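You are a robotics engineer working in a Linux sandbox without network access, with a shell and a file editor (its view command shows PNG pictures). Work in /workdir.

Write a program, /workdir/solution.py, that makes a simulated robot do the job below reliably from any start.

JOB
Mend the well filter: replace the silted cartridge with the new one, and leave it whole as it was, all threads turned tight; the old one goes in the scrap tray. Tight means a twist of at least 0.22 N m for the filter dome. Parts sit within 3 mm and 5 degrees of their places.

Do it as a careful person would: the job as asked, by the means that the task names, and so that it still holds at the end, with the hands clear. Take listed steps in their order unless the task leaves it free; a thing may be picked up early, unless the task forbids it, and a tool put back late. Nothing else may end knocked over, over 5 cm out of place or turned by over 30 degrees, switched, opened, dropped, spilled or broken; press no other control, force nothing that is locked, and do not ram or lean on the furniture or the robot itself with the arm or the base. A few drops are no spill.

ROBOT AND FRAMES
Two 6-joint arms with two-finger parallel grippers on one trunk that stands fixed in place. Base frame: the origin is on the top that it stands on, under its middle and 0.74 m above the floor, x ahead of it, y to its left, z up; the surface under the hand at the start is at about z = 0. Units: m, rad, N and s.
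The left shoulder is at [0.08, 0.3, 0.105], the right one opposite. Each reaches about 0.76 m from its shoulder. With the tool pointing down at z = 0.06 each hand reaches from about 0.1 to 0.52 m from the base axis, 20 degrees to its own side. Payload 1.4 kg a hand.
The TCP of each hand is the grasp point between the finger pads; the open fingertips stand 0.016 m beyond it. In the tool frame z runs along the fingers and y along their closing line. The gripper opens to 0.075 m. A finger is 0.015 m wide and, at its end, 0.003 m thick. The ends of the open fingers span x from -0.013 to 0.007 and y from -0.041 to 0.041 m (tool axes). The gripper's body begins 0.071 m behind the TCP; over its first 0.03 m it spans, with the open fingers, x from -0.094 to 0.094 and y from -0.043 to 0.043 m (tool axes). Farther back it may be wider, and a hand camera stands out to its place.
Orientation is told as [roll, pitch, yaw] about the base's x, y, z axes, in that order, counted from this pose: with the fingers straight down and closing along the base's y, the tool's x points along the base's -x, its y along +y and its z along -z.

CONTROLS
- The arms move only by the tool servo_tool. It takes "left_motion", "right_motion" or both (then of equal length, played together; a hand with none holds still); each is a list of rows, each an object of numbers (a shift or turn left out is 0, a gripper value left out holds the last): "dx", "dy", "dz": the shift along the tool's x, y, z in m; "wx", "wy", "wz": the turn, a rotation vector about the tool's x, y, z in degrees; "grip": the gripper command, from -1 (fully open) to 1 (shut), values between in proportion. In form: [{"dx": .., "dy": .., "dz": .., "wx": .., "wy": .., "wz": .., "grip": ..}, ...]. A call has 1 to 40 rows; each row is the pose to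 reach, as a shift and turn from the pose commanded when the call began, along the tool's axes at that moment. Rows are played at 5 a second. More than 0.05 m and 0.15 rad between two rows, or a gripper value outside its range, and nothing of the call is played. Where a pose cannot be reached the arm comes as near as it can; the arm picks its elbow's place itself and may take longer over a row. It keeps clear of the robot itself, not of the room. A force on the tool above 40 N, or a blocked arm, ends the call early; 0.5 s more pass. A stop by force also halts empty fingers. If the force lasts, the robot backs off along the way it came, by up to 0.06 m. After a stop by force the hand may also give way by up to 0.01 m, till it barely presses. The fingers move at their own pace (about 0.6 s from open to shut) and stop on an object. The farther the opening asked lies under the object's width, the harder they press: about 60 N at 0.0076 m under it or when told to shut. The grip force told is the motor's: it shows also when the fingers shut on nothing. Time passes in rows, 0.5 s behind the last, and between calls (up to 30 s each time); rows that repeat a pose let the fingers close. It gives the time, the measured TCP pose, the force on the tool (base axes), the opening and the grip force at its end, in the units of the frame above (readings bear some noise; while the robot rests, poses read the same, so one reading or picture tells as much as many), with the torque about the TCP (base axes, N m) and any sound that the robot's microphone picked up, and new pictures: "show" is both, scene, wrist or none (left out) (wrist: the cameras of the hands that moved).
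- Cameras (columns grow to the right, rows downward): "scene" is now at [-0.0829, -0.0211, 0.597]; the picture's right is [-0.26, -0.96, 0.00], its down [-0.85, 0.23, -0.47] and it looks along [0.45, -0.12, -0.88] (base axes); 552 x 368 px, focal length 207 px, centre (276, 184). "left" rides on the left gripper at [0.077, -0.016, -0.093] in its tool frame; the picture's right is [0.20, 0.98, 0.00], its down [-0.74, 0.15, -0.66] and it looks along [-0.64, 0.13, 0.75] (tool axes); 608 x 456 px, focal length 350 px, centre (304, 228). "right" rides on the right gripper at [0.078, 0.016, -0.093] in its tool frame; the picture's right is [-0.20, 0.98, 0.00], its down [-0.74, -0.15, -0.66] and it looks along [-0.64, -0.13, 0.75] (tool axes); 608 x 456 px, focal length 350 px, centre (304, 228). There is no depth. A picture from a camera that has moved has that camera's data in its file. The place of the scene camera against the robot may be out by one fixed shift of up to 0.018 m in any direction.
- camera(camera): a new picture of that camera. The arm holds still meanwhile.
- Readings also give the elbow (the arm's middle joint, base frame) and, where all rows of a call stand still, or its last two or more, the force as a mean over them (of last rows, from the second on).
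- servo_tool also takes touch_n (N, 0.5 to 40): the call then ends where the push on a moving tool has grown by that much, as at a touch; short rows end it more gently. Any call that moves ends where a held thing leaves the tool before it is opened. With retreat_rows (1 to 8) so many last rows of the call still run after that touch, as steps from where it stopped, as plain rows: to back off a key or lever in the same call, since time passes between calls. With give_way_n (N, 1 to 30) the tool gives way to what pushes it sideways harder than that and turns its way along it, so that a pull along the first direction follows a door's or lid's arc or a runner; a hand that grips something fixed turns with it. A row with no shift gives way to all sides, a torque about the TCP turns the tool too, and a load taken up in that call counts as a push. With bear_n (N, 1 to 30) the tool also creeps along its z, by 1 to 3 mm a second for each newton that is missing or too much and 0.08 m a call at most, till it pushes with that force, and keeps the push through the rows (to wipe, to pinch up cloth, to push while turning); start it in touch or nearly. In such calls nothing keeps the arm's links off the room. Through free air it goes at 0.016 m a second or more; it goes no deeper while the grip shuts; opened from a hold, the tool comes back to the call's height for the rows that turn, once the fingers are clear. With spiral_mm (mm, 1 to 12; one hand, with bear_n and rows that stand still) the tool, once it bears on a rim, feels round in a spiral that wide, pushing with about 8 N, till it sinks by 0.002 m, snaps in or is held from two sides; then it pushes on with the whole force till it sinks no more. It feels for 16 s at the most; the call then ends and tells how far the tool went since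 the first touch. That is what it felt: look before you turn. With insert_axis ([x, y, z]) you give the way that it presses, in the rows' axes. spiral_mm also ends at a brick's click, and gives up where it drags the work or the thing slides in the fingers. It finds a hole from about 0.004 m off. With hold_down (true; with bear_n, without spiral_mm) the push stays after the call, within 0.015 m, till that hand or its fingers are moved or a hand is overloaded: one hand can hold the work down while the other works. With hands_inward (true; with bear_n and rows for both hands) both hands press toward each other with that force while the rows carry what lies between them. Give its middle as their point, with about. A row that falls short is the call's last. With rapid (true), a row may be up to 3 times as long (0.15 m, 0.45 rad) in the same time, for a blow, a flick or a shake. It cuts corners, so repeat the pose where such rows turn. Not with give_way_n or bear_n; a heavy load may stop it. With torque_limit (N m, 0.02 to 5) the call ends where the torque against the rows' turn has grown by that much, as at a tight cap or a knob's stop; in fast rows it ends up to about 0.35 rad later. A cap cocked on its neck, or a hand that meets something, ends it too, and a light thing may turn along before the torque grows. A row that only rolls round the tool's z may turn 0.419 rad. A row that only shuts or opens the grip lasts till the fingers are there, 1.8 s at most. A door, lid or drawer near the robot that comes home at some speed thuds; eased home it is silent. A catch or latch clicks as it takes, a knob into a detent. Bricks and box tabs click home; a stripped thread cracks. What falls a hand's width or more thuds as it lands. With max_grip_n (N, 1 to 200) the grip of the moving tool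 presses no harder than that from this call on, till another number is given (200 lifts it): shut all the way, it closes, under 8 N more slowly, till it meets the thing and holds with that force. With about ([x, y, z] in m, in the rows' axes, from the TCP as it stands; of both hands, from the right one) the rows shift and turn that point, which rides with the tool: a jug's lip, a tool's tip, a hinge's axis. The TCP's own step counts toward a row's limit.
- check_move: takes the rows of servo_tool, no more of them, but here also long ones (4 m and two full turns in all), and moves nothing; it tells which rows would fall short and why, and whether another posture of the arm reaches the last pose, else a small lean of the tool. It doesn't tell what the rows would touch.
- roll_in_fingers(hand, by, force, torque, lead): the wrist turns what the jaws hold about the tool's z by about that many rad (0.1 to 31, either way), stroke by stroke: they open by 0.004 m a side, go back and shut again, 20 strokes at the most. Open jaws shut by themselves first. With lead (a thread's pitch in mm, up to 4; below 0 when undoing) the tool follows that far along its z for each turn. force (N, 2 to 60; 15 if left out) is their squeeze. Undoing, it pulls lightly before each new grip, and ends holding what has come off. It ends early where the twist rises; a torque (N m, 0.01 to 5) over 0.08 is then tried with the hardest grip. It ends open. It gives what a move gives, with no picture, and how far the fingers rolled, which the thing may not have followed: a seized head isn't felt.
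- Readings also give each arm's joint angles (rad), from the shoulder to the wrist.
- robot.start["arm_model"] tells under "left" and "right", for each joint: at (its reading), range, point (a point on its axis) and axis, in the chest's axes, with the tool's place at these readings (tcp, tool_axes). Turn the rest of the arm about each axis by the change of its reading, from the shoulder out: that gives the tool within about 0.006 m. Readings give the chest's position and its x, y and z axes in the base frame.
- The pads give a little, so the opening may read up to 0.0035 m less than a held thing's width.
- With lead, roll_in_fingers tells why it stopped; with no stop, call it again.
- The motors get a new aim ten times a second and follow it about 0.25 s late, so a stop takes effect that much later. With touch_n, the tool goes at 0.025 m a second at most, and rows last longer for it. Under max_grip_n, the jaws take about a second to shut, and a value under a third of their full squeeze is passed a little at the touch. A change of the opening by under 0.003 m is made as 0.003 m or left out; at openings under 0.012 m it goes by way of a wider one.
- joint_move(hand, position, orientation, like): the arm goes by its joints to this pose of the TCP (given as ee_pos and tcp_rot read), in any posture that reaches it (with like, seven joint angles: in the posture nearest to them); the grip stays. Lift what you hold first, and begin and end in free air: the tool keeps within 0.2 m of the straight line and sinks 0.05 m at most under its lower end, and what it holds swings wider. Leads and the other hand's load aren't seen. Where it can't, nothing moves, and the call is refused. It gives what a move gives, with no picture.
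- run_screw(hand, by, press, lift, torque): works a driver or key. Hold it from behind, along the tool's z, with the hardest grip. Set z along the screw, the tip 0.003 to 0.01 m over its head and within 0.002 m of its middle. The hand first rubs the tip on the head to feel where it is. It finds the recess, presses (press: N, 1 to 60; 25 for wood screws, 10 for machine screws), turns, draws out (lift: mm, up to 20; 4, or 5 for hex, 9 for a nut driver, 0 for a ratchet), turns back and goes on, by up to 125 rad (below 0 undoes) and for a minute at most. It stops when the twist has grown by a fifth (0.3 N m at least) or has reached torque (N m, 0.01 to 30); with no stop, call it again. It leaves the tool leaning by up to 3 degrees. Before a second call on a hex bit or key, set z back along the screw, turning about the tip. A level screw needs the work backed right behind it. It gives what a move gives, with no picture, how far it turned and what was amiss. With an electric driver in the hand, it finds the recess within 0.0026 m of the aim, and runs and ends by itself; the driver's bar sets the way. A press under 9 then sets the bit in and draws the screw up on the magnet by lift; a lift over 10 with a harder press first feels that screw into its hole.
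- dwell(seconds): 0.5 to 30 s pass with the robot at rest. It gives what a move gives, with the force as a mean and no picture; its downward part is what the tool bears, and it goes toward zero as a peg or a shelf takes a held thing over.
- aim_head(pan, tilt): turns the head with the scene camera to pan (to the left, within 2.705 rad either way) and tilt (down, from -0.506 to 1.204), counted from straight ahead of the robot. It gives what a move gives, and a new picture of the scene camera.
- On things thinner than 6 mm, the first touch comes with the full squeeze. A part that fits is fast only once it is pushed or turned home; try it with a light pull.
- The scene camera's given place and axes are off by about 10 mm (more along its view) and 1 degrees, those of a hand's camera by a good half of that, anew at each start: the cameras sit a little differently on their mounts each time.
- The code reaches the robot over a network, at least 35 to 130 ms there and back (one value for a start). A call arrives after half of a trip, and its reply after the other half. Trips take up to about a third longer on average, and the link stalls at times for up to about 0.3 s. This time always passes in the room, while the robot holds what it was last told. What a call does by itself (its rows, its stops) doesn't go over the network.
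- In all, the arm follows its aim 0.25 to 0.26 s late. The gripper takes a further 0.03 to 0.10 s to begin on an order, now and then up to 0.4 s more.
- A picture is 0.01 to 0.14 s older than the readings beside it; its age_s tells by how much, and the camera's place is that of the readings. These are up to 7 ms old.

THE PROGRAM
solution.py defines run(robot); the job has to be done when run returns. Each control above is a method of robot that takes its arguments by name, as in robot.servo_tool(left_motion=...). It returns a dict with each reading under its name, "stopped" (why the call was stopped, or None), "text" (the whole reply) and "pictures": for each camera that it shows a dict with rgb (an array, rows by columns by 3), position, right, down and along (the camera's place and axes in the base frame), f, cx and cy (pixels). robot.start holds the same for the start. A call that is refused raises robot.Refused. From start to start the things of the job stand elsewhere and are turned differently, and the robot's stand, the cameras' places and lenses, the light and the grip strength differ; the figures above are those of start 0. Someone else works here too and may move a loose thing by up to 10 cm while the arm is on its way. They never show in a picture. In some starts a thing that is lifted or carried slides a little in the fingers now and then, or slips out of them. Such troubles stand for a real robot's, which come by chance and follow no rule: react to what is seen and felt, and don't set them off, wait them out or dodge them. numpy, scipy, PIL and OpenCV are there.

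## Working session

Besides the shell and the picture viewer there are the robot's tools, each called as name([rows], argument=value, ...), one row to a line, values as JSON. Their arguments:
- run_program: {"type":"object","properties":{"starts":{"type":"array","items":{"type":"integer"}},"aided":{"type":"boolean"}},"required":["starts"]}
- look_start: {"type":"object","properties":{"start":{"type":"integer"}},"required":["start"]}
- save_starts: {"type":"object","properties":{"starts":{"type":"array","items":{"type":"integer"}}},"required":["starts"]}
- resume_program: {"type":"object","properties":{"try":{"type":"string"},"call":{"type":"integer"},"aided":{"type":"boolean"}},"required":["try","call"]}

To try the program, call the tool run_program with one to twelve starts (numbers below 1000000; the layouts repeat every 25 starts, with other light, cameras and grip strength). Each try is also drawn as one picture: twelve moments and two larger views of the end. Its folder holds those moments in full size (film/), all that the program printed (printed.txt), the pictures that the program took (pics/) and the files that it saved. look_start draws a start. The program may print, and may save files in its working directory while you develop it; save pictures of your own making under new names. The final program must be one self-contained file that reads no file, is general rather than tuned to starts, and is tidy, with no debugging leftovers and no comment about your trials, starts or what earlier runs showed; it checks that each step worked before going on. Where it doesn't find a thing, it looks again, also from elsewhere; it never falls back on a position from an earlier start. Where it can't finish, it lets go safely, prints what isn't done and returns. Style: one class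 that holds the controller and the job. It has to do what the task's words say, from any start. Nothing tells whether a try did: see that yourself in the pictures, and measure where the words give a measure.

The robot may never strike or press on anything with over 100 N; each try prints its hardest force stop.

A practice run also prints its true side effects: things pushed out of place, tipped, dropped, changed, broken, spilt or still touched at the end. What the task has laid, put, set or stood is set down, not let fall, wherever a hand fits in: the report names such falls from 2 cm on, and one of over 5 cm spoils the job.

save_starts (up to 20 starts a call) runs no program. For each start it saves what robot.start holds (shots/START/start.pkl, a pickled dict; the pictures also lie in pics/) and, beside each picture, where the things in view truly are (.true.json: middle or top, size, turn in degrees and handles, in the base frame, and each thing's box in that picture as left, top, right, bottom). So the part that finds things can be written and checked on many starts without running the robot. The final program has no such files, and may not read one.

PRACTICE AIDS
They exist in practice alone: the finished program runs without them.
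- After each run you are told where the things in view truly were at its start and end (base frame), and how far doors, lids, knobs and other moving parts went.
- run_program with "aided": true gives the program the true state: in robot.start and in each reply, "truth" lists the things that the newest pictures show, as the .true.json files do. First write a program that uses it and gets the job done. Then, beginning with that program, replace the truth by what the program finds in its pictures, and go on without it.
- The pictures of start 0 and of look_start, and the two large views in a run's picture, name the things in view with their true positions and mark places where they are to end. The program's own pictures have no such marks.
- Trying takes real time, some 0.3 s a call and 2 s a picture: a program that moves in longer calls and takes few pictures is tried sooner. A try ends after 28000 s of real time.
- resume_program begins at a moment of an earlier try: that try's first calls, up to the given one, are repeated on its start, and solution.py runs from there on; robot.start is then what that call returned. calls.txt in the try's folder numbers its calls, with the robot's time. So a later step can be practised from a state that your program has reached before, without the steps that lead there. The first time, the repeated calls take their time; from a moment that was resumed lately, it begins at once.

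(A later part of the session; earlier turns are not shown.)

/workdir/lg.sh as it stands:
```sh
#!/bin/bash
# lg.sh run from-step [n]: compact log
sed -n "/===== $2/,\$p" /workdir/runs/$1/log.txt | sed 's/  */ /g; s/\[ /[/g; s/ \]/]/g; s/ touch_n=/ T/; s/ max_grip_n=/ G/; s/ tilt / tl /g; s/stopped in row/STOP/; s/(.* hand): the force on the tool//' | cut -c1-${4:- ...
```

```bash
cd /workdir; ./lg.sh 031_start101 set_the_dome_aside 32 200; ./lg.sh 031_start122 scrap_the_old 200 170 | grep -v " [rl] n=[1-7] " | sed -n '1,75p'
```

```text
88 ===== set_the_dome_aside
89 search new cartridge scene 0.15 [77.8 -89.8 0.] 0
89 parking -> @[333.4 -329.8 0.]
89 TAKE dome @[333.4 -329.8 0.] [246s]
89 plan -> (right 0.332 0.635)
90 t=189 r n=8 [-22.1 -16.8 204.3] yaw 37 tl 19.2 F [2 3 4] Mz -0.08 w 0.0749 
91 fit True {'filter': 0.92, 'dome': 0.62} tool [-0. -0. 0.] moved [0.1 0.2 0.2] err[0. 0.1 -0.3] tl 0.2/0 dyaw -11 true 92
91 fit True {'filter': 0.92, 'dome': 0.86} tool [-0. 0. 0.] moved [0.1 0. -0.1] err[0.1 0.1 -0.4] tl 0.2/0 dyaw 0 true 92
92 t=191 r n=2 [-0.3 -0.7 198.5] yaw 47 tl 18.9 F [-3 -2 -4] Mz -0.11 w 0.0749 
92 GRASP dome @[246.2 -161.2 159.1] [252s]
93 t=193 r n=7 T10 [-0.2 0.7 179.8] yaw 49 tl 19.0 F [3 3 4] Mz -0.07 w 0.0749 
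94 t=195 r n=7 T10 [-0.3 0.6 159.7] yaw 49 tl 19.0 F [4 2 3] Mz -0.04 w 0.0749 
95 t=196 r n=1 [0.1 -0.1 159.3] yaw 47 tl 19.1 F [-2 -2 0] Mz 0.04 w 0.0749 
96 t=197 r n=4 G200 [-0.1 0.4 159.1] yaw 47 tl 19.2 F [-1 -3 0] Mz 0.13 w 0.0125 
97 t=199 r n=4 [-0.9 -0.2 170.2] yaw 47 tl 19.1 F [-3 -2 -4] Mz 0.03 w 0.0125 <dome err[0.2 -0.5 -0.2] tl 0.1/0 dyaw -1 true 92>
98 t=201 r n=5 [-1. 0.1 181.4] yaw 47 tl 19.1 F [0 0 0] Mz 0.0 w 0.0 <dome err[-0.9 -0.1 22.] tl 0.2/0 dyaw 0 true 91> STOP 5 (right hand): the held thing left the tool; the commanded pose is now the 
98 FREE_HAND [266s]
99 t=202 r n=2 [-0.8 0.2 180.9] yaw 47 tl 19.1 F [-1 0 0] Mz 0.0 w 0.0749 
100 t=203 r n=2 [0.7 0.9 211.2] yaw 47 tl 20.0 F [-4 -2 -5] Mz -0.01 w 0.0749 
101 search new cartridge scene 0.23 [147.8 -41.8 0.] 0
101 parking -> @[333.4 -329.8 0.]
102 search new cartridge scene 0.23 [147.8 -41.8 0.] 0
102 parking -> @[333.4 -329.8 0.]
102 TAKE dome @[333.4 -329.8 0.] [272s]
102 FREE_HAND [273s]
103 t=207 r n=2 [-1.2 -0.7 211.6] yaw 47 tl 19.4 F [-3 -1 -4] Mz 0.0 w 0.0749 
104 t=208 r n=2 [0. 0.1 240.9] yaw 47 tl 21.7 F [-1 2 -3] Mz -0.07 w 0.0749 
105 search new cartridge scene 0.42 [157.8 -45.7 0.] 0
105 parking -> @[333.4 -329.8 0.]
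106 search new cartridge scene 0.43 [157.8 -45.7 0.] 0
106 parking -> @[333.4 -329.8 0.]
106 TAKE dome @[333.4 -329.8 0.] [287s]
138 ===== scrap_the_old_cartridge
138 SCRAP_PLACE [369s]
138 plan -> (right 0.279 1.298)
139 t=259 l n=14 [167.5 166.2 209.3] yaw -0 tl 16.9 F [-7 0 -5] Mz -0.05 w 0.0749 
139 CALIBRATE [375s]
140 t=264 r n=23 [-18.5 -69.6 200.3] yaw 75 tl 14.8 F [0 0 2] Mz -0.01 w 0.0749 
141 fit True {'finger': 0.94} tool [-0. 0. -0.] moved 
141 search filter hand 0.7 [18.8 33.8 0.] -89
141 fit True {'filter': 0.94, 'old ca': 0.86} tool [-5.1 9.5 -5.4] moved [0. 0. 0.] 
142 t=267 r n=13 [29. -63.1 179.6] yaw 113 tl 18.6 F [-5 -8 -6] Mz -0.03 w 0.0749 
143 fit True {'filter': 0.9, 'old ca': 0.82} tool [-0.5 1.2 0.6] moved [0. 0. 0.] 
144 t=270 r n=10 [46.2 -36.6 177.4] yaw 144 tl 20.2 F [4 7 3] Mz 0.02 w 0.0749 
145 fit True {'filter': 0.88, 'old ca': 0.82} tool [1.3 0. -0.7] moved [0. 0. 0.] 
146 t=274 r n=17 [-17.8 -65.5 179.6] yaw 74 tl 25.4 F [1 0 -3] Mz 0.05 w 0.0749 
147 fit True {'filter': 0.92, 'old ca': 0.9} tool [-0.1 0.1 -0.2] moved [0. 0. 0.] 
148 t=278 r n=12 [-59.7 -39.8 178.8] yaw 35 tl 16.3 F [2 6 1] Mz 0.04 w 0.0749 
149 fit True {'filter': 0.93, 'old ca': 0.83} tool [0.8 -0.4 -0.9] moved [0. 0. 0.] 
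150 t=281 r n=10 [-58.4 -3. 184.8] yaw 5 tl 18.2 F [2 4 4] Mz -0.02 w 0.0749 
151 fit True {'filter': 0.91, 'old ca': 0.9} tool [-0.9 0.5 0.1] moved [0. 0. 0.] 
152 t=285 r n=17 [-11.3 -41.7 187.5] yaw 74 tl 23.5 F [2 8 4] Mz -0.03 w 0.0749 
153 fit True {'filter': 0.89, 'old ca': 0.9} tool [-0.9 0. -0.3] moved [0. 0. 0.] 
154 t=290 r n=22 [54.2 -377.5 141.7] yaw 17 tl 8.3 F [4 2 2] Mz 0.09 w 0.0749 
155 search tray hand 0.39 [31.8 -393.5 0.] 91
155 fit False {'filter': 0.0, 'tray': 0.33} tool [0. 0. 0.] moved [0. 0. 0.] err[17. -3.3 -0.5] tl 0.0/0 dyaw 2 true 0
156 t=292 r n=8 [43.5 -359.5 150.7] yaw 46 tl 8.4 F [-1 0 -1] Mz -0.08 w 0.0749 
157 search tray hand 0.43 [29. -374.2 0.] 89
157 fit False {'filter': 0.9, 'tray': 0.0} tool [0. 0. 0.] moved [0. 0. 0.] err[14.2 16. -0.5] tl 0.0/0 dyaw 0 true 0
158 t=296 r n=13 [55.9 -396.4 153.8] yaw -12 tl 8.7 F [1 1 1] Mz 0.1 w 0.0749 
159 search tray hand 0.4 [26.2 -418.2 0.] 89
159 fit False {'filter': 0.0, 'tray': 0.02} tool [0. 0. 0.] moved [0. 0. 0.] err[11.5 -28. -0.5] tl 0.0/0 dyaw 0 true 0
159 FIND tray [425s]
160 search tray scene 0.48 [12.5 -390.8 0.] 89
160 plan -> (right 0.384 1.297)
161 t=302 r n=8 [51.2 -379.3 139.4] yaw 16 tl 7.8 F [5 2 3] Mz -0.06 w 0.0749 
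162 search tray hand 0.39 [31.8 -390.8 0.] 89
162 fit False {'filter': 0.0, 'tray': 0.3} tool [0. 0. 0.] moved [0. 0. 0.] err[17. -0.5 -0.5] tl 0.0/0 dyaw 0 true 0
163 t=305 r n=8 [42.1 -362.3 149.3] yaw 45 tl 7.5 F [4 2 3] Mz -0.09 w 0.0749 
164 search tray hand 0.44 [29. -374.2 0.] 89
164 fit False {'filter': 0.68, 'tray': 0.0} tool [0. 0. 0.] moved [0. 0. 0.] err[14.2 16. -0.5] tl 0.0/0 dyaw 0 true 0
165 t=308 r n=12 [51.6 -400.4 149.7] yaw -13 tl 7.8 F [5 2 2] Mz 0.06 w 0.0749 
166 search tray hand 0.39 [29. -393.5 0.] 89
166 fit False {'filter': 0.0, 'tray': 0.3} tool [0. 0. 0.] moved [0. 0. 0.] err[14.2 -3.3 -0.5] tl 0.0/0 dyaw 0 true 0
166 FIND tray [449s]
167 search tray scene 0.48 [12.5 -390.8 0.] 89
167 plan -> (right 0.384 1.297)
168 t=315 r n=8 [53.7 -376.1 139.4] yaw 17 tl 8.1 F [4 1 2] Mz -0.04 w 0.0749 
169 search tray hand 0.38 [29. -393.5 0.] 89
169 fit False {'filter': 0.0, 'tray': 0.34} tool [0. 0. 0.] moved [0. 0. 0.] err[14.2 -3.3 -0.5] tl 0.0/0 dyaw 0 true 0
170 t=317 r n=8 [41.9 -359.9 150.4] yaw 45 tl 7.7 F [5 1 3] Mz -0.09 w 0.0749 
171 search tray hand 0.43 [29. -374.2 0.] 88
171 fit False {'filter': 0.79, 'tray': 0.0} tool [0. 0. 0.] moved [0. 0. 0.] err[14.2 16. -0.5] tl 0.0/0 dyaw -1 true 0
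172 t=321 r n=12 [55. -398.4 148.8] yaw -12 tl 8.3 F [0 1 0] Mz 0.04 w 0.0749 
173 search tray hand 0.4 [26.2 -418.2 0.] 87
173 fit False {'filter': 0.0, 'tray': 0.0} tool [0. 0. 0.] moved [0. 0. 0.] err[11.5 -28. -0.5] tl 0.0/0 dyaw -2 true 0
173 FIND tray [472s]
174 search tray scene 0.48 [12.5 -390.8 0.] 89
174 FREE_HAND [476s]
176 SCRAP_PLACE [480s]
176 plan -> (right 0.384 1.297)
177 t=330 r n=9 [50.9 -378.9 141.7] yaw 17 tl 7.4 F [4 2 3] Mz -0.08 w 0.0749 
178 search tray hand 0.39 [29. -393.5 0.] 91
178 fit False {'filter': 0.0, 'tray': 0.37} tool [0. 0. 0.] moved [0. 0. 0.] err[14.2 -3.3 -0.5] tl 0.0/0 dyaw 2 true 0
179 t=332 r n=8 [41. -361.2 151.2] yaw 45 tl 6.9 F [2 0 0] Mz -0.07 w 0.0749 
180 search tray hand 0.43 [26.2 -374.2 0.] 89
180 fit True {'filter': 0.75, 'tray': 0.5} tool [7.5 -0. 3.7] moved [-8.5 0. -0.] err[3. 16. -0.5] tl 0.0/0 dyaw 1 true 0
180 scrap_place -> @[218.1 -199.8 4.]
180 TAKE old cartridge @[218.1 -199.8 4.] [490s]
180 plan -> (right 0.384 1.297)
181 t=339 r n=19 [-9.8 -29.8 148.3] yaw 74 tl 22.1 F [1 3 3] Mz 0.04 w 0.0749 
182 fit True {'filter': 0.87, 'old ca': 0.84} tool [-0.7 0.2 0.3] moved [0. -0. -0.1] err[0.5 -0.4 -0.2] tl 0.3/0
183 GRASP old cartridge @[180.7 129.2 85.8] [499s]
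185 bear -> 0.011
193 PARK old cartridge @[218.1 -199.8 4.] [517s]
193 BRING old cartridge @[218.1 -199.8 4.] [517s]
194 inhand old cartridge 0.31 slid [0.9 1.2 -0.9] -0.0 was err[-0.6 0.3 0.3] tl 0.5/1 now err[-2. -0.5 0.8] tl 0.5/1
```

```bash
cd /workdir && wc -l src/*.py && cat src/a_head.py src/b_arm.py
```

```text
  254 src/a_head.py
  152 src/b_arm.py
  271 src/b_vision.py
  248 src/c_motion.py
  434 src/d_job.py
 1359 total
"""Replaces the cartridge of a well filter.

The dome is unscrewed and set aside, and so is the screen with its bung. The silted
cartridge goes into the scrap tray, the new one takes its seat, and screen and dome
go back on. The scene camera finds things roughly. The hand cameras fit the things'
outlines, and the same fit estimates how far each arm truly is from where its motors
read it. Poses are 4 x 4 matrices in the base frame; a thing's origin is its foot.
"""
from contextlib import suppress
from types import SimpleNamespace as Record

import cv2
import numpy as np
from scipy.linalg import block_diag
from scipy.ndimage import map_coordinates
from scipy.spatial import ConvexHull
from scipy.spatial.transform import Rotation

MM, DEG = 1e-3, np.pi / 180
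UP = np.array([0.0, 0.0, 1.0])
DOWNWARD = np.diag([-1.0, 1.0, -1.0, 1.0])
JOINTS = [0, 1, 3, 4, 5, 6]
BLUE, PALE, STEEL, DARK, RED, BROWN, SHADE = range(7)


# ---------------------------------------------------------------- rigid motions

def pose(shift=(0, 0, 0), turn=(0, 0, 0)):
    """The 4 x 4 pose of a shift and a rotation vector."""
    result = np.eye(4)
    result[:3, :3] = cv2.Rodrigues(np.array(turn, float))[0]
    result[:3, 3] = shift
    return result


def framed(position, axes):
    """The pose with this position and these three axes."""
    result = pose(position)
    result[:3, :3] = Rotation.from_matrix(np.transpose(axes)).as_matrix()
    return result


def upright(point, yaw=0.0):
    return pose(point, yaw * UP)


def raised(place, height):
    return pose(height * UP) @ place


def turned(place, turn, pivot):
    """A pose turned by a rotation vector about a point."""
    return pose(pivot, turn) @ pose(-np.asarray(pivot)) @ place


def gap(start, end):
    """The shift and the rotation vector from one pose to another."""
    turn = Rotation.from_matrix(end[:3, :3] @ start[:3, :3].T).as_rotvec()
    return end[:3, 3] - start[:3, 3], turn


def blend(start, end, share):
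    shift, turn = gap(start, end)
    return pose(shift * share) @ turned(start, turn * share, start[:3, 3])


def between(start, end, step):
    """Even steps on the straight way from one pose to another."""
    shift, turn = gap(start, end)
    count = int(max(norm(shift) / step, norm(turn) / 0.11)) + 1
    return [blend(start, end, k / count) for k in range(1, count + 1)]


def direction(heading):
    return np.array([np.cos(heading), np.sin(heading), 0])


def hand_pose(point, heading, tilt):
    """The tool at a point, with its fingers tilted from straight down toward a heading."""
    return upright(point, heading) @ pose(turn=(0, -tilt, 0)) @ DOWNWARD


def apply(place, points):
    return points @ np.swapaxes(place[..., :3, :3], -1, -2) + place[..., None, :3, 3]


def norm(vectors):
    return np.linalg.norm(vectors, axis=-1)


def wrap(angle, period=2 * np.pi):
    return (angle + period / 2) % period - period / 2


def yaw_of(place):
    """The direction at right angles to a pose's y axis, seen from above."""
    return np.arctan2(-place[0, 1], place[1, 1])


def ramp(values, low, high):
    return np.clip((values - low) / (high - low), 0, 1)


def grid(*axes):
    return np.stack(np.meshgrid(*axes, indexing="ij"), -1).reshape(-1, len(axes))


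def span(half, step):
    return np.arange(-round(half / step), round(half / step) + 1) * step


def standing(rows):
    """Upright poses from rows of x, y, z and yaw."""
    result = np.tile(np.eye(4), (len(rows), 1, 1))
    result[:, :3, :3] = Rotation.from_rotvec(rows[:, 3:] * UP).as_matrix()
    result[:, :3, 3] = rows[:, :3]
    return result


# ---------------------------------------------------------------- shapes (in mm)

def box(xs, ys, zs):
    return grid(xs, ys, zs)


def prism(radius, bottom, top, count=24):
    angles = np.arange(count) * 2 * np.pi / count
    return np.array([(radius * np.cos(a), radius * np.sin(a), z) for a in angles for z in (bottom, top)])


def line(start, end, outward, material, step=3.0):
    """Edge samples: point, tangent, outward direction and the material inside."""
    start, end = np.array(start, float), np.array(end, float)
    count = max(2, int(norm(end - start) / step))
    tangent = (end - start) / norm(end - start)
    return [(*(start + (end - start) * (k + 0.5) / count), *tangent, *outward, material) for k in range(count)]


def polygon(corners, material, step=3.0):
    corners = np.array(corners, float)
    samples = []
    for start, end in zip(corners, np.roll(corners, 1, 0)):
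        outward = (start + end) / 2 - corners.mean(0)
        samples += line(start, end, outward / norm(outward), material, step)
    return samples


def plate(x, y, z, length, width, material, step=3.0):
    signs = (1, 1), (1, -1), (-1, -1), (-1, 1)
    return polygon([(x + i * length / 2, y + j * width / 2, z) for i, j in signs], material, step)


def disc(x, y, z, radius, material, count):
    angles = np.arange(count) * 2 * np.pi / count
    return [(x + radius * c, y + radius * s, z, -s, c, 0, c, s, 0, material)
            for c, s in zip(np.cos(angles), np.sin(angles))]


def drum(radius, bottom, top, material, ends=(-1, 1), step=3.0):
    """Silhouette samples of a cylinder: radius, height, share of the arc, end and material."""
    heights = np.arange(bottom + step / 2, top, step)
    shares = np.linspace(-0.92, 0.92, int(2.9 * radius / step))
    return ([(radius, z, side, 0, material) for z in heights for side in (-1, 1)]
            + [(radius, top if end > 0 else bottom, share, end, material) for end in ends for share in shares])


def arc(radius, height):
    """Samples of the near half of a ring round a cylinder."""
    return drum(radius, height, height, SHADE, [-1])


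def shape(solids, edges=(), drums=(), grip=0, stride=8, period=0):
    """A thing as convex solids, fixed edges and silhouettes that move with the eye.

    grip is the height at which it is held, stride the step of a search for it, and
    period the turn in degrees after which it looks the same, 0 for a round thing.
    """
    edges, drums, corners = np.reshape(edges, (-1, 10)), np.reshape(drums, (-1, 5)), np.vstack(solids) * MM
    planes = [np.unique(ConvexHull(np.multiply(s, MM)).equations.round(7), axis=0) for s in solids]
    return Record(planes=planes, corners=corners, radius=norm(corners[:, :2]).max(), height=corners[:, 2].max(),
                  grip=grip * MM * UP, stride=stride * MM, period=period * DEG,
                  edges=edges[:, :9] * ([MM] * 3 + [1] * 6), drums=drums[:, :4] * [MM, MM, 1, 1],
                  material=np.r_[edges[:, 9], drums[:, 4]].astype(int))


def outline(form, eyes):
    """Points, tangents and outward directions of a shape's edges, seen from each eye."""
    radius, height, share, end = form.drums.T
    x, y, z = eyes.T[:, :, None]
    half = np.arccos(np.minimum(radius / np.hypot(x, y), 1))
    angle = np.arctan2(y, x) + np.where(end * (z - height) > 0, np.pi + share * (np.pi - half), share * half)
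    c, s, level = np.cos(angle), np.sin(angle), abs(end)
    columns = radius * c, radius * s, height, -s * level, c * level, 1 - level, c, s, end
    fixed = np.broadcast_to(form.edges, (len(eyes), *form.edges.shape))
    return np.split(np.concatenate([fixed, np.stack(np.broadcast_arrays(*columns), -1)], 1), 3, -1)


def distance(form, points):
    """A lower bound of the distance from points, in the shape's frame, to its solids."""
    return np.min([(points @ p[:, :3].T + p[:, 3]).max(-1) for p in form.planes], 0)


def blocks(form, eye, points, shrink=0.8 * MM):
    """Whether the shape lies between the eye and each of the points."""
    blocked = np.zeros(len(points), bool)
    for planes in form.planes:
        start = planes[:, :3] @ eye + planes[:, 3] + shrink
        rate = (points - eye) @ planes[:, :3].T + 1e-12
        crossing = -start / rate
        blocked |= np.where(rate < 0, crossing, 0).max(1).clip(0) < np.where(rate > 0, crossing, 1).min(1).clip(max=1)
    return blocked


def cartridge(material, core):
    return shape([prism(24, 0, 68.8)], disc(0, 0, 68.7, *core, 24) + disc(0, 0, 68.2, 23.9, SHADE, 36),
                 drum(23.9, 1, 67.8, material), grip=58)


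def finger_section(z, back, outer):
    return box((back, 7), (0, outer), (z,))


SHAPES = {
    "filter": shape(
        [box((-110, 110), (-60, 60), (0, 14)), prism(41, 14, 50), prism(35, 50, 63),
         box((-106, 106), (-12, 12), (20, 47)), box((-226, -154), (-60, 10), (0, 22))],
        plate(0, -52, 14, 130, 12.2, PALE) + [s for x in (-72, 72) for s in plate(x, -32, 14, 26.2, 12.2, PALE)]
        + [s for x in (-98, 98) for y in (-48, 48) for s in disc(x, y, 14, 3.9, STEEL, 10)],
        drum(43.6, 14.5, 15, BLUE, [-1]) + drum(41.1, 22, 49.7, BLUE, [1]) + drum(34.1, 63, 63.5, BLUE, [1]),
        stride=10, period=360),
    "dome": shape(
        [prism(41, 0, 14), prism(35.8, 14, 75), box((-26, 26), (-6, 6), (75, 96))],
        plate(0, 0, 95.3, 54.1, 12, SHADE) + plate(0, 0, 76.8, 54.6, 12.4, SHADE),
        drum(41.5, 2, 12, BLUE, []) + drum(41, 12, 12.6, BLUE, [1]) + drum(35.8, 70.1, 74.1, BLUE), grip=97),
    "screen": shape([prism(28.2, 0, 60)], disc(0, 0, 59.8, 28.2, STEEL, 48),
                    drum(27.9, 0, 45, SHADE, [-1]) + arc(28, 5) + arc(28, 52)
                    + [s for k in range(6) for s in arc(27.5, 17.5 + 5.6 * k)[::2]], grip=50),
    "bung": shape([prism(8, 0, 12), prism(22, 12, 16), prism(9, 16, 32)], (),
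                  drum(21.75, 11.4, 16.1, DARK) + arc(21.8, 16.3) + drum(9.1, 16, 31.3, DARK, [1], 1) + arc(9, 31),
                  grip=35, stride=6),
    "old cartridge": cartridge(BROWN, (12, STEEL)),
    "new cartridge": cartridge(PALE, (9.5, DARK)),
    "tray": shape([box((-95, 95), (-70, 70), (0, 35))],
                  plate(0, 0, 35, 190, 140, RED, 8) + plate(0, 0, 0, 186, 136, RED, 8), stride=22, period=180),
    "leaflet": shape([np.vstack([box((-210, 210), (-97, 97), (0,)), box((-210, 210), (45, 60), (265,))])],
                     polygon([(-210, -96, 0), (210, -96, 0), (210, 55, 265), (-210, 55, 265)], PALE, 30),
                     stride=35, period=360),
    "finger": shape(
        [np.vstack([finger_section(15, -3, 2), finger_section(-10, -25, 6)]),
         np.vstack([finger_section(-10, -25, 6), finger_section(-55, -55, 23), finger_section(-71, -55, 27)])],
        line((7.3, 2.5, 12), (7.35, 5.3, -4), (0, 1, 0), DARK, 2) + line((7.75, 9.3, -20), (8, 19.5, -45), (0, 1, 0), DARK)
        + line((-6.7, -0.5, 11), (-29.2, 0.3, -15), (0, -1, 0), DARK)
        + line((5.4, 0.7, 16), (5.4, 2.3, 16), (1, 0, 1), DARK, 0.25)),
}


# Heights of the parts' feet in the filter (the bung's in the screen), and what each must clear to come off.
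SEATS = {"dome": 0.053, "screen": 0.04, "bung": 0.049, "old cartridge": 0.028, "new cartridge": 0.028}
CLEAR_HEIGHT = {"dome": 0.122, "screen": 0.098, "bung": 0.101, "old cartridge": 0.064, "new cartridge": 0.064}
WIDTHS = {"dome": 0.0125, "screen": 0.055, "bung": 0.017, "old cartridge": 0.046, "new cartridge": 0.046}
SQUEEZE = {"dome": 200, "screen": 50, "bung": 40, "old cartridge": 45, "new cartridge": 45}
LEAD, THREAD_ANGLE = 3 * MM / (2 * np.pi), 6 * np.pi
THREAD_START = SEATS["dome"] + LEAD * THREAD_ANGLE
TIGHT = 0.9  # N m as the motors read it, which leaves room for their friction

# The score from which a search counts as a find, the share of an outline that a fit has to
# match where that isn't half, and the extra room left round roughly known things.
CLEARLY = {"filter": 0.28, "leaflet": 0.35, "tray": 0.3, "new cartridge": 0.65, "old cartridge": 0.3,
           "dome": 0.3, "screen": 0.3, "bung": 0.4}
MATCHED = {"screen": 0.43, "filter": 0.75}
DOUBT = {"leaflet": 20 * MM, "tray": 5 * MM}

# How far a thing may be from its recorded pose: shifts along and turns about its own axes.
FIXED = np.full(6, 1e-5)
SEATED = np.r_[1.5 * MM, 1.5 * MM, 1.5 * MM, 1 * DEG, 1 * DEG, 1e-5]
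TURNING = np.r_[1 * MM, 1 * MM, 1 * MM, 0.3 * DEG, 0.3 * DEG, 2 * DEG]
LOOSE = np.r_[4 * MM, 4 * MM, 1e-5, 1e-5, 1e-5, 2 * DEG]

# Calibration views of the filter: swing and tilt in degrees, distance behind it and height.
VIEWS = [(0, 15, 0.07, 0.2), (40, 10, 0.07, 0.18), (70, 5, 0.06, 0.18), (0, 25, 0.07, 0.18),
         (-40, 10, 0.07, 0.18), (-70, 5, 0.06, 0.18), (0, 10, 0.04, 0.19)]
SWINGS = np.array([0, 15, -15, 30, -30, 50, -50, 70, -70, 90, -90]) * DEG
TILTS = np.array([10, 3, 16, 19, 22, 25, 28, 34, 40, -5]) * DEG
ELBOW_BEND = 45 * DEG  # a straighter arm strays from where its motors read it

ROW = "dx", "dy", "dz", "wx", "wy", "wz"
FRICTION = np.array([0.04, 0.1, 0.15, 0.5, 0.4, 0.55]) * DEG
POLE = np.c_[np.linspace((0, 0, 0.01), (-0.16, 0, 0.31), 10), [0.055] + [0.028] * 9]

# Spheres round the gripper's body, camera and wrist, in the tool frame: x, y, z and radius.
HAND = np.vstack([np.c_[grid((-78, -39, 0, 39, 78), (-27, 27), (-88,)), np.full(10, 19)],
                  [(80, 0, -100, 34), (40, 0, -115, 25), (-44, 0, -125, 45), (-44, 0, -175, 45)]]) * MM
FINGER = np.array([(1, 1, 13, 4), (-3, 2, 3, 6), (-16, 3, -12, 8), (0, 5, -14, 7), (-32, 8, -32, 10),
                   (-3, 8, -32, 9), (-45, 14, -55, 14), (-8, 14, -55, 14)]) * MM

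# Standard deviations of an arm's errors: joint offsets, sag, its stand, its camera's
# mount, and what is left over at one posture.
ARM_SPREAD = np.r_[[2 * DEG] * 6, [1 * DEG] * 3, 15 * MM, 15 * MM, 6 * MM, 0.5 * DEG, 0.5 * DEG, 3 * DEG,
                   [4.5 * MM] * 3, [0.6 * DEG] * 3, [0.7 * MM] * 3, [0.2 * DEG] * 3]


class FilterService:
    """The controller of the robot and the steps of the job."""

    def __init__(self, robot):
        self.robot = robot
        self.pivot = np.zeros(3)
        self.things, self.dome_yaw = {}, 0.0
        self.arms = [self.describe_arm(side) for side in ("left", "right")]
        self.gaze, self.overviews = robot.start["head pan, tilt"], []
        self.take_readings(robot.start)
        for arm in self.arms:
            arm.aim, arm.sense = arm.q, np.zeros(6)

    # ------------------------------------------------------------ the arms and their errors

    def describe_arm(self, side):
        start = self.robot.start
        model, picture = start["arm_model"][side], start["pictures"][side]
        chest = framed(start["chest position"], start["chest axes"])
        axes = np.array(model["axis"])[JOINTS] @ chest[:3, :3].T
        camera = framed(picture["position"], [picture[axis] for axis in ("right", "down", "along")])
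        zero, limits = np.array(model["at"])[JOINTS], np.array(model["range"])[JOINTS].T
        limits[0, 2] = ELBOW_BEND
        return Record(side=side, zero=zero, q=zero, rest=zero, limits=limits,
                      points=apply(chest, np.array(model["point"])[JOINTS]), axes=axes / norm(axes)[:, None],
                      tcp=chest @ framed(model["tcp"], model["tool_axes"]),
                      mount=np.linalg.inv(self.reading(start, side)) @ camera,
                      errors=np.zeros(len(ARM_SPREAD)), cov=np.diag(ARM_SPREAD ** 2), calibrated=False)

    @staticmethod
    def reading(reply, side):
        turn = Rotation.from_euler("xyz", reply[side + "_tcp_rot"]).as_rotvec()
        return pose(reply[side + "_ee_pos"], turn) @ DOWNWARD

    def take_readings(self, reply):
        """Takes over the joint angles; what was learnt of a posture fades as the arm leaves it."""
        self.reply = reply
        for arm in self.arms:
            angles = np.array(reply[arm.side + "_joint angles"])[JOINTS]
            q = self.correct(arm, angles, self.chain(arm, angles)[0], self.reading(reply, arm.side))
            keep = np.r_[np.ones(21), np.full(6, np.exp(-norm(q - arm.q) / 0.5))]
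            arm.errors = arm.errors * keep
            arm.cov = arm.cov * np.outer(keep, keep) + np.diag((1 - keep ** 2) * ARM_SPREAD ** 2)
            arm.q, arm.width = q, reply[arm.side + "_grip_width"]

    @staticmethod
    def chain(arm, q):
        """The tool's pose at these joint angles, with a point on each joint's axis and the axes."""
        place, points, axes = np.eye(4), [], []
        for point, axis, angle in zip(arm.points, arm.axes, q - arm.zero):
            points.append(place[:3, :3] @ point + place[:3, 3])
            axes.append(place[:3, :3] @ axis)
            link = pose(point, axis * angle)
            link[:3, 3] -= link[:3, :3] @ point
            place = place @ link
        return place @ arm.tcp, np.array(points), np.array(axes)

    def correct(self, arm, q, now, goal):
        """One Newton step of the joints that takes the tool from one pose toward another."""
        tool, points, axes = self.chain(arm, q)
        jacobian = np.vstack([np.cross(axes, tool[:3, 3] - points).T, 0.2 * axes.T])
        shift, turn = gap(now, goal)
        step = jacobian.T @ np.linalg.solve(jacobian @ jacobian.T + 1e-6 * np.eye(6), np.r_[shift, 0.2 * turn])
        return q + step * min(1, 0.5 / (abs(step).max() + 1e-9))

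    def stand(self, arm, errors=None):
        """Where this arm's base frame truly lies, with the filter taken as fixed."""
        errors = arm.errors if errors is None else errors
        return turned(pose(errors[9:12]), errors[12:15], self.pivot)

    def tool(self, arm=None, q=None, errors=None):
        """The true pose of an arm's tool."""
        arm = arm or self.arm
        q, errors = arm.q if q is None else q, arm.errors if errors is None else errors
        tool, points, axes = self.chain(arm, q)
        levers = np.cross(axes, tool[:3, 3] - points)[:, 2] / 0.3
        true_q = q + errors[:6] + np.r_[0, errors[6:9], 0, 0] * levers
        return self.stand(arm, errors) @ self.chain(arm, true_q)[0] @ pose(errors[21:24], errors[24:27])

    def solve(self, arm, goal, q=None):
        """The joint angles that bring the tool truly to a pose, or None."""
        q = arm.q if q is None else q
        back = np.linalg.inv(self.stand(arm))
        for _ in range(16):
            q, before = self.correct(arm, q, back @ self.tool(arm, q), back @ goal), q
            if abs(q - before).max() < 2e-3:
                return q
        return None

    def fingers(self, arm, width=None):
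        """The poses of the two fingers in the tool frame; one is the other's mirror image."""
        finger = pose((0, (arm.width if width is None else width) / 2, 0))
        return finger, np.diag([1.0, -1, 1, 1]) @ finger

    def spheres(self, arm, q, width=None):
        """Centres and radii of spheres that cover an arm and its hand."""
        tool, (_, points, axes) = self.tool(arm, q), self.chain(arm, q)
        crook = points[2] + 0.24 * np.cross(points[3] - points[2], axes[2])
        bones = (points[1], points[2], 7), (crook, points[3], 7), (points[4], points[5], 2)
        links = apply(self.stand(arm), np.vstack([np.linspace(*bone) for bone in bones]))
        hand = np.vstack([HAND[:, :3]] + [apply(f, FINGER[:, :3]) for f in self.fingers(arm, width)])
        radii = np.r_[np.full(len(links), 42 * MM), HAND[:, 3], FINGER[:, 3], FINGER[:, 3]]
        return np.vstack([links, apply(tool, hand)]), radii
```

```bash
cd /workdir && cat src/b_vision.py
```

```text
    # ------------------------------------------------------------ pictures

    def develop(self, picture, arm=None):
        """A picture with its material maps, judged against the colour of the bench."""
        rgb = cv2.GaussianBlur(picture["rgb"].astype(np.float32), (0, 0), 0.7)
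        red, green, blue = np.moveaxis(np.log(rgb + 8), -1, 0)
        cool, tint = blue - red, green - 0.6 * red - 0.4 * blue
        bench = (cool > -1.1) & (cool < -0.38)
        cool, tint, light = (c - np.median(c[bench]) for c in (cool, tint, green))
        blue, red = ramp(cool, 0.66, 0.95), ramp(-tint, 0.2, 0.35)
        steel = ramp(cool, 0.12, 0.36) * (1 - blue)
        dark = ramp(cool - 0.35 * light, 0.18, 0.48) * ramp(-light, 0.1, 0.45) * (1 - blue)
        brown = ramp(-cv2.GaussianBlur(tint, (0, 0), 1), 0.025, 0.07) * (1 - red) * (1 - steel)
        maps = blue, steel * (1 - dark), steel, dark, red, brown, 0 * red
        given = framed(picture["position"], [picture[axis] for axis in ("right", "down", "along")])
        shot = Record(rgb=rgb, maps=np.array(maps), light=light, arm=arm, given=given, f=picture["f"],
                      centre=np.array([picture["cx"], picture["cy"]]) - 0.5)
        shot.open = self.unhidden(shot)
        return shot

    def camera(self, shot, errors=None):
        if shot.arm is None:
            return shot.given
        errors = shot.arm.errors if errors is None else errors
        return self.tool(shot.arm, errors=errors) @ shot.arm.mount @ pose(errors[15:18], errors[18:21])

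    @staticmethod
    def pixels(shot, points):
        return points[..., :2] / np.maximum(points[..., 2:], 1e-3) * shot.f + shot.centre

    @staticmethod
    def sample(image, pixels, *layer):
        where = np.broadcast_arrays(*layer, pixels[..., 1], pixels[..., 0])
        return map_coordinates(image, where, order=1, mode="nearest")

    def unhidden(self, shot):
        """The pixels of a picture that the robot doesn't cover."""
        mask = np.zeros(shot.rgb.shape[:2], np.uint8)
        mask[2:-2, 2:-2] = 1
        view = np.linalg.inv(self.camera(shot))
        if shot.arm:
            mask[-50:] = 0
            for finger in self.fingers(shot.arm):
                corners = self.pixels(shot, apply(view @ self.tool(shot.arm) @ finger, SHAPES["finger"].corners))
                for part in (corners[:8], corners[8:]):
                    cv2.fillConvexPoly(mask, cv2.convexHull(part.round().astype(np.int32)), 0)
        balls = np.vstack([POLE] + [np.c_[self.spheres(arm, arm.q)] for arm in self.arms if arm is not shot.arm])
        for centre, radius in zip(apply(view, balls[:, :3]), balls[:, 3]):
            if centre[2] > 0.05:
                size = (radius + 6 * MM) * shot.f * norm(centre) / centre[2] ** 2
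                cv2.circle(mask, self.pixels(shot, centre).round().astype(int), int(min(size, 200)), 0, -1)
        return mask

    def project(self, shot, form, places):
        """A shape's edge samples at poses in the camera's frame: points, pixels and outward normals."""
        eyes = -np.einsum("kji,kj->ki", places[:, :3, :3], places[:, :3, 3])
        points, tangents, outwards = outline(form, eyes)
        seen = apply(places, points)
        pixels = self.pixels(shot, seen)
        along, out = (self.pixels(shot, apply(places, points + 1e-4 * d)) - pixels for d in (tangents, outwards))
        normals = along[..., ::-1] * [1, -1] / (norm(along)[..., None] + 1e-12)
        return seen, pixels, normals * np.sign((normals * out).sum(-1, keepdims=True))

    def contrast(self, shot, name, places, reach=4 * MM):
        """For each pose, how well a thing's materials end at its edges in a picture."""
        form, view, scores = SHAPES[name], np.linalg.inv(self.camera(shot)), []
        for batch in np.array_split(places, len(places) // 1000 + 1):
            seen, pixels, normals = self.project(shot, form, view @ batch)
            step = normals * np.maximum(reach * shot.f / np.maximum(seen[..., 2:], 0.05), 1.5)
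            inside, outside = (self.sample(shot.maps, pixels + side * step, form.material) for side in (-1, 1))
            valid = (self.sample(shot.open, pixels) > 0) & (seen[..., 2] > 0.03) & (form.material != SHADE)
            expected = np.maximum(valid.sum(1), 0.6 * (form.material != SHADE).sum())
            scores.append(((inside - outside) * valid).sum(1) / expected)
        return np.concatenate(scores)

    def search(self, shot, name, centre, extent, yaws=None):
        """The best upright pose of a thing round a point, from coarse to fine, and its score."""
        form = SHAPES[name]
        step, turn = form.stride, form.stride / form.radius
        yaws = yaws or np.arange(0, form.period + 1e-6, turn)
        rows = grid(span(extent, step), span(extent, step), [0], yaws) + np.r_[centre, 0]
        rows = rows[self.plausible(shot, name, rows[:, :3])]
        if not len(rows):
            return pose(centre), 0
        offsets = grid([-1, 0, 1], [-1, 0, 1], [0], [-1, 0, 1] if form.period else [0])
        for keep in (30, 12, 6, 1):
            scores = self.contrast(shot, name, standing(rows), max(step, 4 * MM))
            best = rows[np.argsort(-scores)[:keep]]
            step, turn = step / 2, turn / 2
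            rows = np.unique((best[:, None] + offsets * [step, step, 0, turn]).reshape(-1, 4).round(6), axis=0)
        return standing(best)[0], scores.max()

    def plausible(self, shot, name, points):
        """Which of the points are in the picture, within the arms' range and not taken by another thing."""
        seen = apply(np.linalg.inv(self.camera(shot)), points + SHAPES[name].corners.mean(0))
        free = (seen[:, 2] > 0.04) & (abs(self.pixels(shot, seen) - shot.centre) < shot.centre).all(1)
        free &= np.min([norm(points - arm.points[0]) for arm in self.arms], 0) < 0.6 + SHAPES[name].radius
        if points[0, 2] < 0.01:
            for other in set(self.things) - {name, "tray"}:
                if self.things[other].on is None:
                    free &= distance(SHAPES[other], apply(np.linalg.inv(self.where(other)), points)) > 5 * MM
        return free

    def agreement(self, shot, name, places, blur):
        """For each pose, how well a picture's edges of any colour run along those of a thing and its load."""
        down, right = np.gradient(np.log(shot.rgb + 8), axis=(0, 1))
        slopes = right + 1j * down
        grain = (slopes ** 2).sum(-1) / ((abs(slopes) ** 2).sum(-1) + 0.04 ** 2) * shot.open
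        grain = np.array([cv2.GaussianBlur(part, (0, 0), blur) - cv2.GaussianBlur(part, (0, 0), 8)
                          for part in (grain.real, grain.imag)])
        view, back, scores = np.linalg.inv(self.camera(shot)), np.linalg.inv(self.where(name)), []
        for part in (name, *self.stack(name)):
            _, pixels, normals = self.project(shot, SHAPES[part], view @ places @ back @ self.where(part))
            x, y = np.moveaxis(normals, -1, 0)
            scores.append(self.sample(grain, pixels, 0) * (x * x - y * y) + self.sample(grain, pixels, 1) * 2 * x * y)
        return np.hstack(scores).mean(1)

    def find_in_hand(self, shot, name):
        """Searches the ways a thing can have slid and pitched in the fingers, small changes first."""
        tool, thing = self.tool(), self.things[name]
        steps = np.array([1.5 * MM, 0.8 * MM, 1.5 * MM, 2.5 * DEG])
        rows = grid(span(9 * MM, steps[0]), [0], span(16 * MM, steps[2]) + 9 * MM, span(15 * DEG, steps[3]))
        offsets = grid(*[[-1, 0, 1]] * 4)
        for keep, blur in (25, 2), (8, 1.2), (3, 0.7), (1, 0.7):
            places = np.array([tool @ pose(row[:3], (0, row[3], 0)) @ thing.place for row in rows])
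            scores = self.agreement(shot, name, places, blur) - abs(rows) @ [3, 3, 1, 0.15]
            best = np.argsort(-scores)[:keep]
            steps = steps * [0.6, 0.8, 0.6, 0.6]
            rows = np.unique((rows[best, None] + offsets * steps).reshape(-1, 4).round(6), axis=0)
        if scores.max() > 0.08:
            thing.place = np.linalg.inv(tool) @ places[best[0]]
        return scores.max()

    def rib_turn(self, shot):
        """How far the dome's rib is seen turned from its recorded pose."""
        form, turns = SHAPES["dome"], span(np.pi / 2, 1.5 * DEG)
        places = np.linalg.inv(self.camera(shot)) @ self.where("dome") @ standing(grid([0], [0], [0], turns))
        _, pixels, normals = (values[:, form.material == SHADE] for values in self.project(shot, form, places))
        inside, outside = (self.sample(shot.light, pixels + side * normals) for side in (-1.5, 1.5))
        blue = self.sample(shot.maps[BLUE], pixels - 2 * normals) * self.sample(shot.open, pixels)
        return turns[(abs(inside - outside).clip(max=0.25) * blue).sum(1).argmax()]

    def bare(self, point, radius=0.055):
        """Whether there is nothing but the bench round a point, in the newest overview that shows it."""
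        offsets = grid(span(radius, 0.005), span(radius, 0.005), [0])
        for shot in reversed(self.overviews):
            pixels = self.pixels(shot, apply(np.linalg.inv(self.camera(shot)), point + offsets[norm(offsets) < radius]))
            if self.sample(shot.open, pixels).mean() > 0.95:
                return (self.sample(shot.maps[[BLUE, STEEL, DARK, RED]].max(0), pixels) > 0.5).mean() < 0.08
        return False

    def not_red(self, shot):
        """The share of the tray's recorded opening that a picture shows in another colour, the load apart."""
        view = np.linalg.inv(self.camera(shot))
        seen = apply(view @ self.where("tray"), grid(span(0.087, 0.003), span(0.063, 0.003), [0.035]))
        pixels = self.pixels(shot, seen)
        wider = np.diag([1.15, 1.15, 1.1, 1]) @ pose(-3 * MM * UP)
        load = [(name, view @ self.where(name) @ wider) for name in self.stack("hand")]
        shown = self.in_sight(shot, seen, pixels, load) & (self.sample(shot.open, pixels) > 0)
        return 1 - (self.sample(shot.maps[RED], pixels[shown]) > 0.3).sum() / max(shown.sum(), 1)

    def edge_shifts(self, shot, pixels, normals, material, reach, sharp):
        """How far along its normal each edge is seen, if at all: where its material ends, or at any sharp step."""
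        steps = span(reach.max() + 2, 0.5)
        lines = pixels[:, None] + steps[:, None] * normals[:, None]
        if sharp:
            colours = np.stack([self.sample(shot.rgb[..., k], lines) for k in range(3)], -1)
            strength, least = norm(colours[:, 2:-4] - colours[:, 4:-2]), 6
        else:
            profile = self.sample(shot.maps, lines, material[:, None])
            strength, least = profile[:, :-6] - profile[:, 6:], 0.3
        before, middle, after = strength[:, :-2], strength[:, 1:-1], strength[:, 2:]
        nearness = (steps[4:-4] / reach[:, None]) ** 2
        merit = np.where((middle > before) & (middle >= after) & (middle > least) & (nearness <= 1),
                         middle * np.exp(-nearness), 0)
        best = np.arange(len(pixels)), merit.argmax(1)
        bend = (before - 2 * middle + after)[best] - 1e-9
        shifts = steps[4:-4][best[1]] + np.clip(0.25 * (before - after)[best] / bend, -0.25, 0.25)
        return shifts, merit[best] > 0

    # ------------------------------------------------------------ where things are

    def note(self, name, place, on=None):
        """Records a thing's pose: on the bench, in the "hand", or on another thing."""
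        self.things[name] = Record(place=place, on=on)

    def set_on(self, name, place, on=None):
        """Records that a thing stands at a pose of the base frame, on the bench or on another thing."""
        self.note(name, np.linalg.inv(self.where(on)) @ place if on else place, on)

    def stack(self, name):
        """The things that rest on a thing."""
        above = [other for other, thing in self.things.items() if thing.on == name]
        return above + [upper for other in above for upper in self.stack(other)]

    def where(self, name, tool=None, nudges=None):
        thing, pivot = self.things[name], pose(SHAPES[name].grip)
        place = thing.place
        if nudges and name in nudges:
            place = place @ pivot @ nudges[name] @ np.linalg.inv(pivot)
        if thing.on == "hand":
            return (self.tool() if tool is None else tool) @ place
        return self.where(thing.on, tool, nudges) @ place if thing.on else place

    def fit(self, shot, spreads, needed):
        """Fits outlines to a hand's picture, which refines the arm's errors and the things' poses.

        spreads gives six standard deviations for each thing to be fitted. Nothing is changed
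        unless the needed ones are clearly seen.
        """
        arm, size = shot.arm, len(ARM_SPREAD)
        prior = np.r_[arm.errors, np.zeros(6 * len(spreads))]
        cov = block_diag(arm.cov, np.diag(np.concatenate(list(spreads.values())) ** 2))

        def nudges(state):
            return {name: pose(*row) for name, row in zip(spreads, state[size:].reshape(-1, 2, 3))}

        def bodies(state):
            tool, moved = self.tool(arm, errors=state[:size]), nudges(state)
            places = [self.where(name, tool, moved) for name in self.things]
            places += [tool @ moved.get("finger", np.eye(4)) @ finger for finger in self.fingers(arm)]
            return np.linalg.inv(self.camera(shot, state[:size])) @ places

        names = [*self.things, "finger", "finger"]
        rates = np.array([bodies(prior + step) for step in 1e-5 * np.eye(len(prior))]) @ np.linalg.inv(bodies(prior))
        rates = np.concatenate([rates[..., :3, 3], rates[..., [2, 0, 1], [1, 2, 0]]], -1) / 1e-5
        state, information, matched = prior, np.linalg.inv(cov), {}
        for narrowing in (1, 0.7, 0.5, 0.3, 0.15, 0.05, 0, 0, 0):
            places, terms = bodies(state), []
            for k, name in enumerate(names):
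                if name not in spreads:
                    continue
                seen, pixels, normals = (a[0] for a in self.project(shot, SHAPES[name], places[k:k + 1]))
                visible = self.in_sight(shot, seen, pixels, zip(names, places))
                seen, pixels, normals, material = (a[visible] for a in (seen, pixels, normals, SHAPES[name].material))
                matched[name] = 0
                if len(seen) < 10:
                    continue
                gradient = np.c_[normals * shot.f, -((pixels - shot.centre) * normals).sum(1)] / seen[:, 2:]
                rows = np.c_[gradient, np.cross(seen, gradient)] @ rates[:, k].T
                reach = np.clip(2.5 * narrowing * np.sqrt((rows @ cov * rows).sum(1)), 2.5, 25)
                shifts, found = self.edge_shifts(shot, pixels, normals, material, reach, narrowing == 0)
                matched[name] = (found & (abs(shifts) < 1)).sum() / max(len(seen), 25)
                terms.append(np.c_[rows, shifts + rows @ (state - prior), reach][found])
            if not terms:
                return False
            terms = np.vstack(terms)
            rows, shifts, reach = terms[:, :-2], terms[:, -2], terms[:, -1]
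            for scale in (1, 0.4, 0.2):
                misfit = (shifts - rows @ (state - prior)) / (scale * reach)
                weighted = rows.T / (1 + misfit ** 2) / (0.6 * reach) ** 2
                posterior = np.linalg.inv(information + weighted @ rows)
                state = prior + posterior @ weighted @ shifts
        self.clarity = matched
        if any(matched[name] < MATCHED.get(name, 0.5) for name in needed):
            return False
        arm.errors, arm.cov = state[:size], posterior[:size, :size]
        for name, nudge in nudges(state).items():
            if name in self.things and name != "filter":
                pivot = pose(SHAPES[name].grip)
                self.things[name].place = self.things[name].place @ pivot @ nudge @ np.linalg.inv(pivot)
        return True

    def in_sight(self, shot, seen, pixels, bodies):
        """Which points, given in the camera's frame, are in the picture with nothing in front."""
        height, width = shot.open.shape
        visible = (seen[:, 2] > 0.02) & (pixels > 3).all(1) & (pixels < [width - 4, height - 55]).all(1)
        for name, place in bodies:
            back = np.linalg.inv(place)
            visible[visible] = ~blocks(SHAPES[name], back[:3, 3], apply(back, seen[visible]))
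        return visible
```

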